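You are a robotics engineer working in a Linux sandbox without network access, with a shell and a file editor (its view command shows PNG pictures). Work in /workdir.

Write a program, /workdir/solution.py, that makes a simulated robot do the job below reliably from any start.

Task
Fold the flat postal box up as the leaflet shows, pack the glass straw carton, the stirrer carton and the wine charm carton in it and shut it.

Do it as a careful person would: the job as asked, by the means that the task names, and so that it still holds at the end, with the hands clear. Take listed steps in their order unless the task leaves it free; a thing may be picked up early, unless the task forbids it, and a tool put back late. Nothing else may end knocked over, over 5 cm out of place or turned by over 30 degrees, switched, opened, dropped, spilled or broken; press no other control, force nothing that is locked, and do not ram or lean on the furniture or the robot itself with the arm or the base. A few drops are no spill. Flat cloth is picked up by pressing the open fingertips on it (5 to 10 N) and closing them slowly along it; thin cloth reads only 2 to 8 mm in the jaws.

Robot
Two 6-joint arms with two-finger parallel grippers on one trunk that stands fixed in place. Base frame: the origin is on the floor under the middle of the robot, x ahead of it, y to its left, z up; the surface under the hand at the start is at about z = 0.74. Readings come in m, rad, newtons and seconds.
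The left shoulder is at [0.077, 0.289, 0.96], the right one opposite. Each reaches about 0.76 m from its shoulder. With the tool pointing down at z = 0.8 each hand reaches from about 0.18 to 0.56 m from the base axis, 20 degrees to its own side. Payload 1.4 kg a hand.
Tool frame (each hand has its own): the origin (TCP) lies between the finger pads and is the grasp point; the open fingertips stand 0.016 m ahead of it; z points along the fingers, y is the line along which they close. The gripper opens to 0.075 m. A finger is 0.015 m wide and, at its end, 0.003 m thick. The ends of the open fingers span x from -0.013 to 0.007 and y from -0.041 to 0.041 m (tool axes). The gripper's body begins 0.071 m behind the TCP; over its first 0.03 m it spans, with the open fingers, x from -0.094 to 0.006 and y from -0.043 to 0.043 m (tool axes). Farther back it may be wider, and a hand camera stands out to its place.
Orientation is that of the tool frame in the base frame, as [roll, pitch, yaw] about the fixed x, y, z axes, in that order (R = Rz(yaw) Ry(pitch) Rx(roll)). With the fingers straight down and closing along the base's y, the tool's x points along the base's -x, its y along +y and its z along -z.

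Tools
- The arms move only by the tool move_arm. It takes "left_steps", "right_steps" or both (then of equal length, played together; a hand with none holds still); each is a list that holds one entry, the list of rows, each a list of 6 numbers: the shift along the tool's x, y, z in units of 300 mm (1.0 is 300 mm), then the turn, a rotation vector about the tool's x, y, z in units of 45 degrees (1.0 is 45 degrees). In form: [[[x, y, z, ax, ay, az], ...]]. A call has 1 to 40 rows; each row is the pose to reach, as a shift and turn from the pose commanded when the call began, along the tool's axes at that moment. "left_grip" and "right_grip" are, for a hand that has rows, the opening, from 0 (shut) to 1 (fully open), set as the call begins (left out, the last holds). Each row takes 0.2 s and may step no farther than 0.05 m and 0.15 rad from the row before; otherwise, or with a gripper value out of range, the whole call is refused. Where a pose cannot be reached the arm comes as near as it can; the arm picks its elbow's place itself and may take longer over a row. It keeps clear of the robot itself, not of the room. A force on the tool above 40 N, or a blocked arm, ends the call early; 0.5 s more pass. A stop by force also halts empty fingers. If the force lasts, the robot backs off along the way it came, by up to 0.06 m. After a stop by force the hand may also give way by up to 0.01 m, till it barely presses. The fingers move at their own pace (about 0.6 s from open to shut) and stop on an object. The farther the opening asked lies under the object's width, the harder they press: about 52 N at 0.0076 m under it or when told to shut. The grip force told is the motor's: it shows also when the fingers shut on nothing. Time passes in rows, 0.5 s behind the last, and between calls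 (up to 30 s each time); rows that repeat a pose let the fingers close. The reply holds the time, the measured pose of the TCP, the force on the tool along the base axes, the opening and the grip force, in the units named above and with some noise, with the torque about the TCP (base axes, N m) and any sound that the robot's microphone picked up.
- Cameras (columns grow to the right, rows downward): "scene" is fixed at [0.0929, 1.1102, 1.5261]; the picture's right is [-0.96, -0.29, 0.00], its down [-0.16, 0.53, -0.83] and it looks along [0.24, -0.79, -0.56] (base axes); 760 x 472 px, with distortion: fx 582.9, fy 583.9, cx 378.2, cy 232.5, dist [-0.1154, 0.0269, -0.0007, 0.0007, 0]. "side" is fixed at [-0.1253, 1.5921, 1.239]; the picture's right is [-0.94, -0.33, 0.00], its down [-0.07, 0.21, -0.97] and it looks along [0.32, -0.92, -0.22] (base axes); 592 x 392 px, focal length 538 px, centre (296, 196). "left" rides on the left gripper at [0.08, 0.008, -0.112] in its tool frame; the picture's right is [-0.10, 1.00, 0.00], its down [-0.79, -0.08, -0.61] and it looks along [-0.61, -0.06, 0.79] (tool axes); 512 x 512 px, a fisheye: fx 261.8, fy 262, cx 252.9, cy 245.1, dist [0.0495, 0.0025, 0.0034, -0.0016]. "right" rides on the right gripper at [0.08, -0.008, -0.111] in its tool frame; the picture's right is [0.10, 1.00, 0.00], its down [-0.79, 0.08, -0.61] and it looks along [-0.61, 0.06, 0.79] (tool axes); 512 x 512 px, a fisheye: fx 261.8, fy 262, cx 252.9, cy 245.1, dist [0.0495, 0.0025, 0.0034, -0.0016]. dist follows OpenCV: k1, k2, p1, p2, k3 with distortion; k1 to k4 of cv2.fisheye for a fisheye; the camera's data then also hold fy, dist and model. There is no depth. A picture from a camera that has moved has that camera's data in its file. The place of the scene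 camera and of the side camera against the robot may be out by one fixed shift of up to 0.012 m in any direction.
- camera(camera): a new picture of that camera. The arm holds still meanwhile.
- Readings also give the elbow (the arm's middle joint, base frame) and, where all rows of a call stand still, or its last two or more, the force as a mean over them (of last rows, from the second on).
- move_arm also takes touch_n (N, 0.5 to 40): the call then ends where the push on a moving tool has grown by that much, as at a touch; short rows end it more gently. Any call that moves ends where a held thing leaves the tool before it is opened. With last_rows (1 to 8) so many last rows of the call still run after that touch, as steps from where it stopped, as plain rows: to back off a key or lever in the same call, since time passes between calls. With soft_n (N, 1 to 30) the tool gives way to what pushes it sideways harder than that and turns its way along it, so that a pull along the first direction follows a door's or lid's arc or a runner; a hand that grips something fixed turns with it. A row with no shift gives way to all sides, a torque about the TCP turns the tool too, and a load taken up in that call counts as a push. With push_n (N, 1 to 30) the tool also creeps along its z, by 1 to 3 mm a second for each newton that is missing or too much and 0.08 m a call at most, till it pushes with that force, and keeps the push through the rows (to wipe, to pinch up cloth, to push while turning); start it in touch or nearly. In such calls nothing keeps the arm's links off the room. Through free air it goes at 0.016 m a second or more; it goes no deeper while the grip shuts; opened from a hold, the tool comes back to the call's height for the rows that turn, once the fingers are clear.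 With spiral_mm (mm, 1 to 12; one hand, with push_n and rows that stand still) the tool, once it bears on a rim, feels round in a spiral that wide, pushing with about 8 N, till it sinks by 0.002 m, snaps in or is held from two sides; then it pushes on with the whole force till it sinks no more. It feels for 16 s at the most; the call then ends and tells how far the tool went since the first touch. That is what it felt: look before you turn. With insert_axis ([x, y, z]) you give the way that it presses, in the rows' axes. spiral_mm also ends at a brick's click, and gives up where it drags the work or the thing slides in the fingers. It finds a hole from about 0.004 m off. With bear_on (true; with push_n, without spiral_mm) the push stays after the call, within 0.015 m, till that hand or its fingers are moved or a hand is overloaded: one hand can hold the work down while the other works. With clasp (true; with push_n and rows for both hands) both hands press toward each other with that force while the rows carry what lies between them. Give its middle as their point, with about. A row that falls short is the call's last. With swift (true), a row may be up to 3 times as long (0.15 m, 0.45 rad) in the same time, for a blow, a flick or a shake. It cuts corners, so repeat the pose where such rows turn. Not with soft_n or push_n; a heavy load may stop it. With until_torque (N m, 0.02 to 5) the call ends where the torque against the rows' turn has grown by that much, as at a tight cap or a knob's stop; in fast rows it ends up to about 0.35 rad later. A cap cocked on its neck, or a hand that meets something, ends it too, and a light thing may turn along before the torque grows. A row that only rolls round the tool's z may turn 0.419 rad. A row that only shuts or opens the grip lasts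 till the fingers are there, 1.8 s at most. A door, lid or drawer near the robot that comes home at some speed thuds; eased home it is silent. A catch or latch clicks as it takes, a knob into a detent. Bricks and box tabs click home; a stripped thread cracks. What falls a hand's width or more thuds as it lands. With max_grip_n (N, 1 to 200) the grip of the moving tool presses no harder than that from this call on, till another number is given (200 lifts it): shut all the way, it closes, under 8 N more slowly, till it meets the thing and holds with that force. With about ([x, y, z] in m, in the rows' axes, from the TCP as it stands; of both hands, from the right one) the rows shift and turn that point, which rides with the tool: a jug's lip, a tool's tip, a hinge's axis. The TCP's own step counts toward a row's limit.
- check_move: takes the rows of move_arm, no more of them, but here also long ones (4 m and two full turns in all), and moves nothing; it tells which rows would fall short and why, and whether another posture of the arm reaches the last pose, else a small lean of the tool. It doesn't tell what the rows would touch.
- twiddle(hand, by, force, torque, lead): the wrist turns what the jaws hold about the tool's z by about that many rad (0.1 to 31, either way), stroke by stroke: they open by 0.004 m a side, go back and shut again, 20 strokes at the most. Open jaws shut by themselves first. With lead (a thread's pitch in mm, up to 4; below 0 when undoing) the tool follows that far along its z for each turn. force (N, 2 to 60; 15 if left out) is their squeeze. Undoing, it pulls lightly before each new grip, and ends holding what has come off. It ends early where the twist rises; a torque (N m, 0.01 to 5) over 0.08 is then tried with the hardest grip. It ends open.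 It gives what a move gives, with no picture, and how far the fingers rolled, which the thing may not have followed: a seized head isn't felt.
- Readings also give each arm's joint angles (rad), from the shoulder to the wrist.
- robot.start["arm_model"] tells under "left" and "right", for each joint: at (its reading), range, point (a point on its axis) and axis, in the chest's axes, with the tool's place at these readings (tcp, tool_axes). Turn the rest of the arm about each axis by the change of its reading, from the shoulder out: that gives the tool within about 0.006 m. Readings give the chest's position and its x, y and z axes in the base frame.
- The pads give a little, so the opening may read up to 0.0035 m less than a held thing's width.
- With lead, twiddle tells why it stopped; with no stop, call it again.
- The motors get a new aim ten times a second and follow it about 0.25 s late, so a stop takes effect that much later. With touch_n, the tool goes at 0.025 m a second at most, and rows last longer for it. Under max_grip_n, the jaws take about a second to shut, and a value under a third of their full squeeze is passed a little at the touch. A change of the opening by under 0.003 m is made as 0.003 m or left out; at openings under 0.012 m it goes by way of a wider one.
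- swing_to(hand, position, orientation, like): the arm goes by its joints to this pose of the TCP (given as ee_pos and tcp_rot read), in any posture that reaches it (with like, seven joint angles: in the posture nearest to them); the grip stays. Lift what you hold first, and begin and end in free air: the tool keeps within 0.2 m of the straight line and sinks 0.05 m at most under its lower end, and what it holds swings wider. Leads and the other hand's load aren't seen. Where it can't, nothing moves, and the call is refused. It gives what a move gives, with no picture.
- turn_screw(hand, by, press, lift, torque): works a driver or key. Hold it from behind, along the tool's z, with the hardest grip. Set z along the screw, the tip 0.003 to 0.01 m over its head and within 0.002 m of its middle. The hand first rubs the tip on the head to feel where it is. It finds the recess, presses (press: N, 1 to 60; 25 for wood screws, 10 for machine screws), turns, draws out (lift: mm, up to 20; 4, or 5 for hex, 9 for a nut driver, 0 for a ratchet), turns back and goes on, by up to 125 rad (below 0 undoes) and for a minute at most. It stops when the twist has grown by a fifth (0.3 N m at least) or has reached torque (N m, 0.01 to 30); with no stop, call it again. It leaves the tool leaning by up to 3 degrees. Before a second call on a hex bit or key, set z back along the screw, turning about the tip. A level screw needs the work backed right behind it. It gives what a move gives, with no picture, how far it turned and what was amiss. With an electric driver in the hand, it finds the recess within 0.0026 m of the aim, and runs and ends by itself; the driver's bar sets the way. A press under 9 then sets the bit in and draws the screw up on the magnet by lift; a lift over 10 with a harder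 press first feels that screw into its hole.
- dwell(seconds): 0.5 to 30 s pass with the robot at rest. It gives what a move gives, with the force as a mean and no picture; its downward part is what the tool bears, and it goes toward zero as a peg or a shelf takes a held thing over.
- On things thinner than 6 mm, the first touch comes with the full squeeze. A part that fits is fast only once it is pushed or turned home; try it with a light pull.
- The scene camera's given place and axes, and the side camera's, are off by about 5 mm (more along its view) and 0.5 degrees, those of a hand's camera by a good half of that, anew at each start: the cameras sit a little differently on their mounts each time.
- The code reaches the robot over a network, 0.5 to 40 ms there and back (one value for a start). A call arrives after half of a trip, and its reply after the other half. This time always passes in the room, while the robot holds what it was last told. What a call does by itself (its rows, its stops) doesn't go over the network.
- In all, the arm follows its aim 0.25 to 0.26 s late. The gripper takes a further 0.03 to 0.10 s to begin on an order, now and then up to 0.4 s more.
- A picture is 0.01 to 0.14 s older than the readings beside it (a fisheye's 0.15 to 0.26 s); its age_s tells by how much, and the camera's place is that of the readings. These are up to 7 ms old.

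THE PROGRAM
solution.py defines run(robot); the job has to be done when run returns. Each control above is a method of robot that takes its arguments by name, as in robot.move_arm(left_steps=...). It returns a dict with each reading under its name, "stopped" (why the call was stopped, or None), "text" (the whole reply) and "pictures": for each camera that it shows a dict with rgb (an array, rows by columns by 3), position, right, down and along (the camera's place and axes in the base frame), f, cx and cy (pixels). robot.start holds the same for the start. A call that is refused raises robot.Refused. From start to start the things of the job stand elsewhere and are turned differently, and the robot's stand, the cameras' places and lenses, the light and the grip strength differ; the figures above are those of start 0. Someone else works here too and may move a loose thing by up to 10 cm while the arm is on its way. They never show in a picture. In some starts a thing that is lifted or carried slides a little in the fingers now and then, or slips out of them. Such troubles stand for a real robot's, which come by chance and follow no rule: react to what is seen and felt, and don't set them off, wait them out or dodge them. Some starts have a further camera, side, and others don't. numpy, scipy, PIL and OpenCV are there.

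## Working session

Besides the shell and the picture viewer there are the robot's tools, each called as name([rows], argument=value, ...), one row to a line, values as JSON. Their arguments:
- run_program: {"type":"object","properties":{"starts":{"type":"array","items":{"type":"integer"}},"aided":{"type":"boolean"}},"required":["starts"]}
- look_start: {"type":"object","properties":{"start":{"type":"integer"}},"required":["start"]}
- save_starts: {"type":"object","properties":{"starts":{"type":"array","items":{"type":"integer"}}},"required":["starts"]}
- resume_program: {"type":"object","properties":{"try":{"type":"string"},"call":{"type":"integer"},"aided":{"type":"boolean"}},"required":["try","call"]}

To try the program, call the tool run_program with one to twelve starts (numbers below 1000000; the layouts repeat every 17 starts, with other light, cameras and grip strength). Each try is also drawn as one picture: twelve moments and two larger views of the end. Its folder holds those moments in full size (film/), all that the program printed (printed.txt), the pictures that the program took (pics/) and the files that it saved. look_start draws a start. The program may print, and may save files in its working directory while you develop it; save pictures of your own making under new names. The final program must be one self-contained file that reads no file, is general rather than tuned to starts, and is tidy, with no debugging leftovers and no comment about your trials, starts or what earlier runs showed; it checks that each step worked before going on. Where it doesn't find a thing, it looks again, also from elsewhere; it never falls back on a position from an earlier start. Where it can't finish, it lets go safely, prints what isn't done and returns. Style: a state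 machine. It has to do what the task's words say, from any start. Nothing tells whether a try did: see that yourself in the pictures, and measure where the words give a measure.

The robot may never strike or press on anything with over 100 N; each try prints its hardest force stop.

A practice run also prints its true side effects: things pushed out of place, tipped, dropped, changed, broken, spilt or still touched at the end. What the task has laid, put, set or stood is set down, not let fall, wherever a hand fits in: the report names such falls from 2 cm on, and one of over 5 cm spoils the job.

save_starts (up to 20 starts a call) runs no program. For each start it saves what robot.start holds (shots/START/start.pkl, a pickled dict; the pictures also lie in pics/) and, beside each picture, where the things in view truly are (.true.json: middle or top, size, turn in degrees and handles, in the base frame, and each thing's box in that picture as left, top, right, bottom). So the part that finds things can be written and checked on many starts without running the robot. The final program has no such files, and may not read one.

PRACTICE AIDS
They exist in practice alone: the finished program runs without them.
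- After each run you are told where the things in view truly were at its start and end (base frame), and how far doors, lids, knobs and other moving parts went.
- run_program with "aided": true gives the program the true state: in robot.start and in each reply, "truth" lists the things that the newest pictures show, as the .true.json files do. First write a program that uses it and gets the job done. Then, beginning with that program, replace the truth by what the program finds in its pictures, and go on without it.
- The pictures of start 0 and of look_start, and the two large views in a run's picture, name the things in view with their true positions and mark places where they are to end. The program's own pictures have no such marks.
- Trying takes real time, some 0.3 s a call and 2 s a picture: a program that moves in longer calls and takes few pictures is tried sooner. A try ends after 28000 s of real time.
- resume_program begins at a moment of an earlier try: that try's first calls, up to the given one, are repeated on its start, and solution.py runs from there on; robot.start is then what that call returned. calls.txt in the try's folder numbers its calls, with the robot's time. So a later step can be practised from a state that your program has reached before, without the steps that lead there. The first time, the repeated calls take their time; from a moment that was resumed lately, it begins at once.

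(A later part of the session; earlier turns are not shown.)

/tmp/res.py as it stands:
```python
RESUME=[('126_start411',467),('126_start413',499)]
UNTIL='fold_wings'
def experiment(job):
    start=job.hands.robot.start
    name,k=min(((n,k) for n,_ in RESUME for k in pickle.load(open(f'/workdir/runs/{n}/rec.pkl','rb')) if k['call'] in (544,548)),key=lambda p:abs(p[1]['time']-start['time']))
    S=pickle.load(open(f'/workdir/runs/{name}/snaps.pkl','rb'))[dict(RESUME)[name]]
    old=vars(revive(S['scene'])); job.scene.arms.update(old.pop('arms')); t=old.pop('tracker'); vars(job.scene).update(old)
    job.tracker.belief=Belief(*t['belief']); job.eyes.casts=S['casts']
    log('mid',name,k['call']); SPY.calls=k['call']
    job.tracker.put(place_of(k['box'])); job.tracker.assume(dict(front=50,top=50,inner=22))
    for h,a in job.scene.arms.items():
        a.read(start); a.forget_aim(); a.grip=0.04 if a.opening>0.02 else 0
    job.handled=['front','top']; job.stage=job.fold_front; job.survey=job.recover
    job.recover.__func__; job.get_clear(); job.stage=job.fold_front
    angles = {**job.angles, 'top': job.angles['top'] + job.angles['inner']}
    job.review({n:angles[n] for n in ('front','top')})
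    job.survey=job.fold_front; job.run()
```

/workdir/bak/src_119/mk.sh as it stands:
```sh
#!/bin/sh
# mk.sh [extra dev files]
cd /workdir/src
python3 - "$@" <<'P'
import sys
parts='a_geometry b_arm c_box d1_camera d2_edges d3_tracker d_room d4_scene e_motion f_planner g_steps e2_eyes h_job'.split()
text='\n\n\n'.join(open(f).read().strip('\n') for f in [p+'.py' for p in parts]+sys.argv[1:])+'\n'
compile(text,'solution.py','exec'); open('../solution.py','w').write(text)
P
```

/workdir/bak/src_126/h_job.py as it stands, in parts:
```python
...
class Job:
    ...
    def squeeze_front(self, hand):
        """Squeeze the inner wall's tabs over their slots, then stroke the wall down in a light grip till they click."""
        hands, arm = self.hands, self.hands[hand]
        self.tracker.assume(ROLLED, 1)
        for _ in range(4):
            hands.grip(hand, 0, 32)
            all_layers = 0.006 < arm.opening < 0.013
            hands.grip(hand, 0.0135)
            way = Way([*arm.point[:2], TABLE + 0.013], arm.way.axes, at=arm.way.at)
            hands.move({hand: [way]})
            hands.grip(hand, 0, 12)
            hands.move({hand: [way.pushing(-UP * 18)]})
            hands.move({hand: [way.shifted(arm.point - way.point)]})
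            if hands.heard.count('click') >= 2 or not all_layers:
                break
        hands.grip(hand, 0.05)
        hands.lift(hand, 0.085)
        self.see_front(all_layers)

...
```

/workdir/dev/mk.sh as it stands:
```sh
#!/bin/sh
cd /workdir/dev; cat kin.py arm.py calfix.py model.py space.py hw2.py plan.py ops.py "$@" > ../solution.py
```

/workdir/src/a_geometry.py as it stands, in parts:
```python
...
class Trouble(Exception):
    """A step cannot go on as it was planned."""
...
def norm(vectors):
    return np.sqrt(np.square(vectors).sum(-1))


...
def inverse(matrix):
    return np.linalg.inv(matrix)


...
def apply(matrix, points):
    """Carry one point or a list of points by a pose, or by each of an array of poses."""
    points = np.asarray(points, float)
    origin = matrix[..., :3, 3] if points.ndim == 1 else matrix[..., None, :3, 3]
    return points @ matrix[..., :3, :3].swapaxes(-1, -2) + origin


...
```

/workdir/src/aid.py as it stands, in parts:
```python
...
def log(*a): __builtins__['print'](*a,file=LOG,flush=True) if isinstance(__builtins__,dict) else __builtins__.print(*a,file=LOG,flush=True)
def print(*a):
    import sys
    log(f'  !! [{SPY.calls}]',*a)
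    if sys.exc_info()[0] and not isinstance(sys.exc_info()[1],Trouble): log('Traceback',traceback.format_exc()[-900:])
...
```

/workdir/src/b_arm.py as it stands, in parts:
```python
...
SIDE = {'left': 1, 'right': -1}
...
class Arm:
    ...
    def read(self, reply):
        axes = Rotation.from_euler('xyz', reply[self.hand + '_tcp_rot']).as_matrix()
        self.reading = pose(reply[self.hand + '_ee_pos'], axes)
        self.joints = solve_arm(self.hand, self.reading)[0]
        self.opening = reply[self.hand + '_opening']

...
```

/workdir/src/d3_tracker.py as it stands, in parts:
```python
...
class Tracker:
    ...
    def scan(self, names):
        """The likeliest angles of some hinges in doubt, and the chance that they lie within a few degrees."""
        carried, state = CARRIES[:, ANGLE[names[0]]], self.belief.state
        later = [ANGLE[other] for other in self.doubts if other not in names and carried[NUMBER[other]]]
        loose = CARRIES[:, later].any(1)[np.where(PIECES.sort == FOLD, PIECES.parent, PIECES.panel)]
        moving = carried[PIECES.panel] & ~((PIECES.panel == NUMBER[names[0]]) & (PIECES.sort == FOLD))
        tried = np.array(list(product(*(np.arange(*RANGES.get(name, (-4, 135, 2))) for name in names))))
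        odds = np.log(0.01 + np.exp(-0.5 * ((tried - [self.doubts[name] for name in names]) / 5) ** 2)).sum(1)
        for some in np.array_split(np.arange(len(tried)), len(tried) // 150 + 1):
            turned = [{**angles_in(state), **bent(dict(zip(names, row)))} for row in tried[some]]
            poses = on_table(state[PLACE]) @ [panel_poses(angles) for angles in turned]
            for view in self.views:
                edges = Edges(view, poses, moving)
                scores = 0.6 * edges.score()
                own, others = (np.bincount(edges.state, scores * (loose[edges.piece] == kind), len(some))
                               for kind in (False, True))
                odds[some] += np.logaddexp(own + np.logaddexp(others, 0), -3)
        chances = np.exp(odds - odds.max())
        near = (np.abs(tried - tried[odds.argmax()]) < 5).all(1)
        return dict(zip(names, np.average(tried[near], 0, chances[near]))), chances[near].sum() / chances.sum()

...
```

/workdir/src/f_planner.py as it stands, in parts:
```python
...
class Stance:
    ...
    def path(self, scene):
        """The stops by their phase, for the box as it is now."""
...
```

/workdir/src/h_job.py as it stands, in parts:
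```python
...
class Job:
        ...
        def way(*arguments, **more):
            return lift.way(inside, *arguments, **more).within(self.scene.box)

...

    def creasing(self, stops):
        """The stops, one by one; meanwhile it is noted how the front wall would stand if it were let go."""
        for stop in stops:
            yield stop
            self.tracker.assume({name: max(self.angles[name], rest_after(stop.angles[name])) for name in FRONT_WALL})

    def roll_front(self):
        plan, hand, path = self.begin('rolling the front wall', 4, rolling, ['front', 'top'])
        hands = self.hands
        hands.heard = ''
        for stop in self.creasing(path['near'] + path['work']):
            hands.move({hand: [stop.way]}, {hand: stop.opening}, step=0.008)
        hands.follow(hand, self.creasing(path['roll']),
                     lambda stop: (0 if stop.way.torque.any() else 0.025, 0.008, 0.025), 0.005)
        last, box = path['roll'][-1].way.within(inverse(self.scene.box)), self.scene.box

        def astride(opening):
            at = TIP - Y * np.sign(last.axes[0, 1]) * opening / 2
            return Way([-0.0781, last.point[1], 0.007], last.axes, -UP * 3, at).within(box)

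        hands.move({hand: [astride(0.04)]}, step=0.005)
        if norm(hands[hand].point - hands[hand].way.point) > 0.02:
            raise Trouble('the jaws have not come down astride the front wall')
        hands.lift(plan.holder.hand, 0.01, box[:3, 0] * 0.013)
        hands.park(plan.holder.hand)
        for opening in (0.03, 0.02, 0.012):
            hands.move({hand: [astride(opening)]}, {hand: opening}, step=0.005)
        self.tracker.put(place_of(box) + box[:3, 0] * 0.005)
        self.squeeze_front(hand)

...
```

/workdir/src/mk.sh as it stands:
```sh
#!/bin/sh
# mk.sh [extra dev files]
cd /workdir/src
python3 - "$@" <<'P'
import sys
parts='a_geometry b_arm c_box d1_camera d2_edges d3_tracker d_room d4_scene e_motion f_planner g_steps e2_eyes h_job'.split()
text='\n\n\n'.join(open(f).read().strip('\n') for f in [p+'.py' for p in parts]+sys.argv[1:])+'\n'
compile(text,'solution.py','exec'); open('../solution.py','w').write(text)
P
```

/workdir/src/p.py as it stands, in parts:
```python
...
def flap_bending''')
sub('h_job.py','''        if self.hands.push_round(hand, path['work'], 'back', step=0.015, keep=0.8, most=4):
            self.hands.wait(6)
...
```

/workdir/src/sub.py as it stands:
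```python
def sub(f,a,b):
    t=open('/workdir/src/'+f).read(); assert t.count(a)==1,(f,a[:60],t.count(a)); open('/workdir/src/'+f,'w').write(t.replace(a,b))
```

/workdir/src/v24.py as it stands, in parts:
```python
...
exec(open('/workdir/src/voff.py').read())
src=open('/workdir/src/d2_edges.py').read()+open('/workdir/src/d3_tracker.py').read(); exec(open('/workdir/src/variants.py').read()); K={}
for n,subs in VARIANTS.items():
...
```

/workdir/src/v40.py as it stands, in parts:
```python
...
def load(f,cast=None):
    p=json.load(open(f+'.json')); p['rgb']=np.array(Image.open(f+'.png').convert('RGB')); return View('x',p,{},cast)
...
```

```bash
cd /workdir/src; cat > t49.py <<'E'
exec(open('/workdir/src/ld.py').read())
for d in sorted(glob.glob('/workdir/runs/1[123]*')):
    name=d.split('/')[-1]
    if not os.path.exists(d+'/rec.pkl') or int(name[:3])<117 or len(name.split('_')[0])!=3: continue
    R=pickle.load(open(d+'/rec.pkl','rb')); last=-99
    for i,k in enumerate(R[:-8]):
        for h in SIDE:
            w=k['ways'][h]; p=apply(inverse(k['box']),w['point'])
            if abs(p[0]+0.0781)<1e-4 and abs(p[2]-0.007)<1e-4 and i>last+15:
                last=i; B=inverse(k['box'])[:3,:3]; out=[]; j=i
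                while R[j]['name']!='dwell':
                    q,n=R[j],R[j+1]; W=q['ways'][h]
                    out.append(norm(n['points'][h]+W['axes']@(W['at']-n['ways'][h]['at'])-W['point'])*1e3); j-=1
                print(name[-12:],k['call'],'max %.0f |'%max(out),' '.join('%.0f'%o for o in out[::-1]))
E
python3 t49.py
```

```text
117_start43 626 max 43 | 2 4 3 2 9 8 6 8 6 8 12 15 15 10 9 9 13 16 22 27 32 37 43 21 18 16 7 9 13 15 18 10 13 9 4
117_start44 552 max 32 | 3 5 4 5 8 8 9 8 3 8 11 12 13 11 12 14 14 25 28 32 23 23 17 14 13 12 13 12 17 9 4
117_start45 571 max 37 | 2 6 5 3 8 9 7 10 4 8 11 13 13 8 8 9 18 25 32 37 22 19 20 12 10 9 11 12 10 5
117_start46 528 max 33 | 2 3 2 4 4 7 6 7 2 4 5 5 12 18 23 29 33 18 17 8 8 7 13 16 16 20 12 3
118_start47 497 max 35 | 2 3 2 3 6 6 6 7 2 4 4 5 14 21 27 32 35 20 17 15 16 9 9 14 16 13 14 10 5
118_start48 637 max 42 | 1 7 5 5 11 9 9 11 5 9 12 14 14 11 11 13 16 26 32 38 42 27 20 17 16 13 14 13 15 7 2
118_start49 628 max 39 | 3 6 5 5 8 6 6 7 3 8 11 12 15 14 17 19 21 30 35 39 24 23 17 16 12 11 10 14 10 6 2
118_start50 495 max 36 | 2 8 5 3 7 5 7 8 5 4 5 7 8 13 19 25 31 36 19 18 9 8 8 10 12 12 14 9 8
118_start51 544 max 40 | 3 5 2 5 9 7 6 5 1 3 5 9 13 14 21 26 31 36 40 21 18 17 9 8 8 15 18 17 13 7
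118_start52 569 max 26 | 4 4 2 2 9 8 8 9 5 8 11 13 16 12 3 9 14 20 26 12 6 12 18 23 24 10 3 8 15 22 17 17 2
118_start53 523 max 38 | 2 5 4 4 9 8 9 10 5 8 11 13 14 10 11 14 17 21 26 31 36 38 22 19 18 10 9 10 11 9 17 13 12 7
118_start54 502 max 19 | 3 7 12 16 11 11 10 10 10 2 7 8 6 7 9 13 16 19 9 3 3 4 2 6 2
119_start55 562 max 37 | 2 5 4 4 9 8 7 11 7 10 14 16 16 9 7 7 13 20 26 32 37 22 21 11 9 9 9 10 18 8 4
119_start56 547 max 34 | 3 7 5 4 9 10 8 9 5 10 13 14 15 13 11 16 21 26 34 22 21 13 11 10 11 15 18 15 19 9 4 1 4
119_start57 561 max 39 | 1 5 4 3 8 6 5 7 3 5 7 6 9 22 27 34 39 26 17 14 12 11 13 12 10 8 6 4 6 3
119_start59 564 max 38 | 3 3 1 5 9 9 5 8 5 6 9 12 13 8 4 8 13 17 24 30 36 38 37 14 11 11 4 5 13 15 14 18 10 5
119_start67 519 max 43 | 4 6 4 5 14 12 10 10 5 5 9 13 12 7 5 6 16 24 30 37 43 21 17 17 6 2 1 10 13 13 19 7 4 1 2
119_start84 490 max 43 | 2 6 4 7 9 6 6 7 2 9 7 10 14 20 19 27 32 38 41 43 25 15 13 11 11 13 14 14 11 6
119_start88 549 max 34 | 3 6 4 7 8 9 9 11 5 9 12 17 19 18 13 15 16 21 25 27 30 34 23 23 14 12 10 10 11 12 17 13 7 7 6
124_start84 474 max 21 | 5 5 11 16 20 21 16 14 9 8 2
125_start329 664 max 38 | 2 9 5 5 9 8 7 9 5 8 11 15 17 16 12 11 11 8 19 26 32 38 24 24 14 11 10 10 12 12 14 8 4
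125_start330 675 max 32 | 2 6 3 3 6 9 8 9 3 7 9 9 8 5 6 12 23 27 32 19 18 12 11 10 10 12 12 12 8 4
125_start339 552 max 43 | 4 5 4 4 16 14 12 11 6 6 11 14 14 8 3 4 6 10 22 29 36 43 20 21 6 2 2 12 13 11 5 2 8 6 8 2
125_start343 584 max 42 | 1 5 3 6 10 10 8 10 5 8 10 13 12 11 12 17 21 24 29 34 38 41 42 26 16 12 11 10 11 11 12 8
125_start350 543 max 39 | 1 6 4 3 8 9 10 12 7 10 14 19 21 21 12 6 10 16 21 27 32 36 39 21 20 12 10 9 9 13 14 21 14 5
125_start360 569 max 40 | 2 3 4 7 11 8 8 10 3 8 9 9 10 10 13 15 22 28 35 39 40 26 18 15 13 12 12 11 17 11 9 3
125_start364 540 max 28 | 3 3 5 3 8 6 10 10 4 8 10 10 10 7 6 3 8 19 24 28 17 7 6 6 13 16 14 19 9 6 3 4
125_start71 538 max 12 | 4 4 8 9 9 10 10 9 1 6 9 8 8 12 12 10 7 7 6 5 8 4 3
126_start408 498 max 32 | 1 4 3 3 6 7 8 9 3 8 6 9 8 8 12 22 28 32 21 20 12 10 10 11 15 14 19 13 3
126_start409 619 max 39 | 3 6 3 4 10 10 9 10 6 8 11 14 15 10 8 11 16 20 26 31 36 39 17 14 13 7 6 7 14 13 13 21 11 6
126_start410 501 max 43 | 2 6 4 4 8 7 8 11 6 9 13 15 14 8 6 7 10 14 25 31 38 43 26 17 14 13 11 12 10 6 5 4
126_start412 581 max 22 | 2 3 3 5 7 8 7 8 2 4 5 6 7 11 18 22 12 12 3 3 4 12 14 22 11 4
126_start413 541 max 33 | 4 5 3 6 14 11 10 11 6 8 10 13 13 15 10 7 6 7 13 18 23 28 33 14 14 3 7 6 17 20 14 17 14 6
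126_start414 632 max 39 | 3 9 6 3 8 7 7 10 4 9 11 11 13 10 11 13 21 27 32 37 39 24 22 13 10 11 12 7 14 8 4
126_start415 543 max 36 | 4 6 4 2 7 9 8 10 4 8 7 10 9 12 19 25 31 36 21 20 11 9 9 13 14 13 13 6 6 4 7 10 4
127_start411 608 max 42 | 1 4 6 8 12 13 15 24 33 37 42 28 19 17 17 14 14 13 13 13 2
128_start413 600 max 85 | 1 10 15 55 84 84 84 85 70 64 65 65 65 67 55 54 54 55 45 44 50 49 62
128_start413 719 max 40 | 2 5 33 40 40 40 40 18 16 16 22 22 24 12
129_start413 633 max 52 | 2 2 2 8 11 8 6 6 12 20 26 33 33 43 43 43 43 43 48 52 52 51 51 34
130_start413 596 max 27 | 2 2 2 6 10 10 7 10 15 16 21 23 27 14 8 2 6 12 18 17 17 6
130_start413 657 max 60 | 3 3 4 6 5 11 18 30 41 43 42 50 50 50 50 49 60 60 60 60 58 40
131_start413 619 max 81 | 3 2 8 25 22 18 13 10 9 26 34 32 37 58 65 65 64 78 78 78 78 77 80 80 80 80 80 79 78 78 78 81 57 57 60 42 45 46
131_start413 692 max 72 | 2 3 11 13 24 29 29 49 65 66 65 68 68 68 68 67 70 69 69 69 72 35 33 32 12 8 3
131_start413 796 max 61 | 4 11 33 30 29 31 26 22 15 23 19 17 27 28 28 40 46 47 46 46 55 60 60 60 61 42 42 42 42 42 24 21 21 23 23 25 13
```

```bash
cd /workdir/src; cat > /tmp/e1.py <<'E'
from sub import sub
sub('d3_tracker.py','''        odds = np.log(0.01 + np.exp(-0.5 * ((tried - [self.doubts[name] for name in names]) / 5) ** 2)).sum(1)
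''','''        misses = np.abs(tried - [self.doubts[name] for name in names])
        if len(names) == 1:
            odds = np.log(0.01 + np.exp(-0.5 * (misses[:, 0] / 5) ** 2))
        else:       # many bends of the front wall look alike, and it stays upright only when it is rolled
            odds = np.where(tried[:, 0] < 70, -misses @ [0.8, 0.55], -np.inf)
''')
sub('h_job.py','''    def creasing(self, stops):
        """The stops, one by one; meanwhile it is noted how the front wall would stand if it were let go."""
        for stop in stops:
            yield stop
''','''    def creasing(self, arm, stops):
        """The stops, one by one; meanwhile it is noted how the front wall would stand if it were let go."""
        for stop in stops:
            yield stop
            if norm(arm.point - arm.way.point) > 0.055:
                raise Trouble('the fingers have slipped off the inner wall')
''')
sub('h_job.py','''        hands = self.hands
        hands.heard = ''
        for stop in self.creasing(path['near'] + path['work']):''','''        hands, arm = self.hands, self.hands[hand]
        hands.heard = ''
        for stop in self.creasing(arm, path['near'] + path['work']):''')
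sub('h_job.py',"self.creasing(path['roll'])","self.creasing(arm, path['roll'])")
sub('h_job.py',"if norm(hands[hand].point - hands[hand].way.point) > 0.02:","if norm(arm.point - arm.way.point) > 0.02:")
E
PYTHONPATH=. python3 /tmp/e1.py; ./mk.sh truth.py aid.py /tmp/res.py
```

```text
(no output)
```

resume_program(try="126_start413", call=544, aided=true)

```text
start 413: the program ran to its end; ended at 1143 s after 91 calls; force stops 0; side effects: none; picture: runs/132_start413/film.png
truly, at the start (base frame, m): flat postal box middle [0.387, 0.286, 0.741], turned 26.0 degrees; glass straw carton middle [0.244, -0.133, 0.753], turned 90.0 degrees; flat postal box inside top [0.386, 0.287, 0.743], turned 26.0 degrees; stirrer carton middle [0.319, -0.137, 0.753], turned 87.0 degrees; wine charm carton middle [0.392, -0.142, 0.754], turned 84.0 degrees; flat postal box left side middle [0.272, 0.229, 0.741], turned to 0.0 degrees (shut 90.0, open 0.0); white order tray middle [0.319, -0.137, 0.746], turned 87.0 degrees; flat postal box left front ear middle [0.317, 0.137, 0.741], turned to -0.0 degrees (shut 90.0, open 0.0); flat postal box front wall middle [0.433, 0.193, 0.741], turned to -0.0 degrees (shut 90.0, open 0.0); flat postal box left back ear middle [0.227, 0.322, 0.741], turned to 0.0 degrees (shut 90.0, open 0.0); flat postal box wall top middle [0.446, 0.166, 0.741], turned to -0.0 degrees (shut 90.0, open 0.0); flat postal box back wall middle [0.342, 0.379, 0.741], turned to -0.0 degrees (shut 90.0, open 0.0); flat postal box inner wall middle [0.459, 0.14, 0.741], turned to 0.0 degrees (shut 90.0, open 0.0); flat postal box right side middle [0.502, 0.342, 0.741], turned to 0.0 degrees (shut 90.0, open 0.0); flat postal box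 left lid wing middle [0.192, 0.418, 0.741], turned to 0.0 degrees (shut 90.0, open 0.0); flat postal box right front ear middle [0.547, 0.25, 0.741], turned to -0.0 degrees (shut 90.0, open 0.0)
truly, at the end (base frame, m): flat postal box middle [0.401, 0.202, 0.742], turned -11.0 degrees; glass straw carton middle [0.244, -0.133, 0.753], turned 90.0 degrees; flat postal box inside top [0.402, 0.203, 0.743], turned -11.0 degrees; stirrer carton middle [0.319, -0.137, 0.753], turned 87.0 degrees; wine charm carton middle [0.392, -0.142, 0.754], turned 84.0 degrees; flat postal box wall top middle [0.387, 0.13, 0.795], turned to 85.8 degrees (shut 90.0, open 0.0); flat postal box inner wall middle [0.387, 0.133, 0.769], turned to 93.4 degrees (shut 90.0, open 0.0); flat postal box front wall middle [0.386, 0.126, 0.768], turned to 89.5 degrees (shut 90.0, open 0.0); flat postal box right side middle [0.501, 0.182, 0.768], turned to 90.1 degrees (shut 90.0, open 0.0); flat postal box right back ear middle [0.486, 0.256, 0.768], turned to 95.3 degrees (shut 90.0, open 0.0); flat postal box left side middle [0.302, 0.222, 0.768], turned to 90.8 degrees (shut 90.0, open 0.0); flat postal box left back ear middle [0.345, 0.285, 0.768], turned to 94.7 degrees (shut 90.0, open 0.0); flat postal box back wall middle [0.422, 0.303, 0.742], turned to -0.0 degrees (shut 90.0, open 0.0); flat postal box lid middle [0.441, 0.399, 0.741], turned to 0.0 degrees (shut 90.0, open 0.0); flat postal box right lid wing middle [0.557, 0.379, 0.742], turned to 0.2 degrees (shut 90.0, open 0.0); flat postal box left lid wing middle [0.327, 0.425, 0.742], turned to 0.5 degrees (shut 90.0, open 0.0)
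truly, parts that move: flat postal box left side turns from 90 (shut) to 0 (open) degrees: 0 at the start, 0 to 91.4 on the way, 90.8 at the end; flat postal box left front ear turns from 90 (shut) to 0 (open) degrees: -0 at the start, -0 to 92.5 on the way, 89.6 at the end; flat postal box front wall turns from 90 (shut) to 0 (open) degrees: -0 at the start, -0 to 90.5 on the way, 89.5 at the end; flat postal box left back ear turns from 90 (shut) to 0 (open) degrees: 0 at the start, 0 to 95.3 on the way, 94.7 at the end; flat postal box wall top turns from 90 (shut) to 0 (open) degrees: -0 at the start, -0 to 98 on the way, 85.8 at the end; flat postal box back wall turns from 90 (shut) to 0 (open) degrees: -0 at the start, -1 to 0.1 on the way, -0 at the end; flat postal box inner wall turns from 90 (shut) to 0 (open) degrees: 0 at the start, 0 to 109.4 on the way, 93.4 at the end; flat postal box right side turns from 90 (shut) to 0 (open) degrees: 0 at the start, 0 to 91.7 on the way, 90.1 at the end
```

```bash
cd /workdir/src; cat ../runs/132_start413/log.txt | cut -c1-220
```

```text
   [0] left hand out of reach: row 1 (row 1: the arm would meet the other arm; short by 0.023 m and 0.087 rad)
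resume ('126_start413', 499)
mid 126_start413 544
   [545] left hand out of reach: row 1 (row 1: the arm would meet the other arm; short by 0.011 m and 0.017 rad)
   [546] left hand out of reach: row 1 (row 1: the arm would meet the other arm; short by 0.024 m and 0.017 rad)
   [557] view 0 left does not fit
   [560] search True s0.9 r0.5 l0.3 err 2 -0 0.3
    -> ^90 ^98 | front 55/52 top 65/58 | l0.3 err 3 -0 0.2
[563] t=1031 cpu=22 rolling the front wall
   [593] stopped: stopped in row 1 (right hand): the held thing left the tool; the commanded pose is now the measured one
   [604] heard: click, click
   plan 1.4 r z[ 0.4 -0.3 -0.9] at [ 0.4   0.19 78.89] -> ^90 | front 90/90 | l0.6 r0.5 r0.7 r0.6 err 3 2 0.2
[618] t=1116 cpu=23 seating the front wall
   [632] view 10 left does not fit
   [635] search True l0.9 l0.6 s1.0 r0.4 err -2 1 0.1
   plan 2.0 l z[ 0.1  0.  -1. ] at [ 0.4   0.2  78.82] -> ^90 | front 94/90 |  err -2 1 0.1
enough
end [635] t=1143 cpu=39 side_l=91 ear_lf=90 front=90 ear_lb=95 top=86 inner=93 side_r=90 ear_rf=90 ear_rb=95
```

```bash
cd /workdir/src; ./mk.sh truth.py aid.py; rm -rf ../bak/src_132; mkdir ../bak/src_132; cp [a-h]*_*.py ../bak/src_132/
```

```text
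(no output)
```

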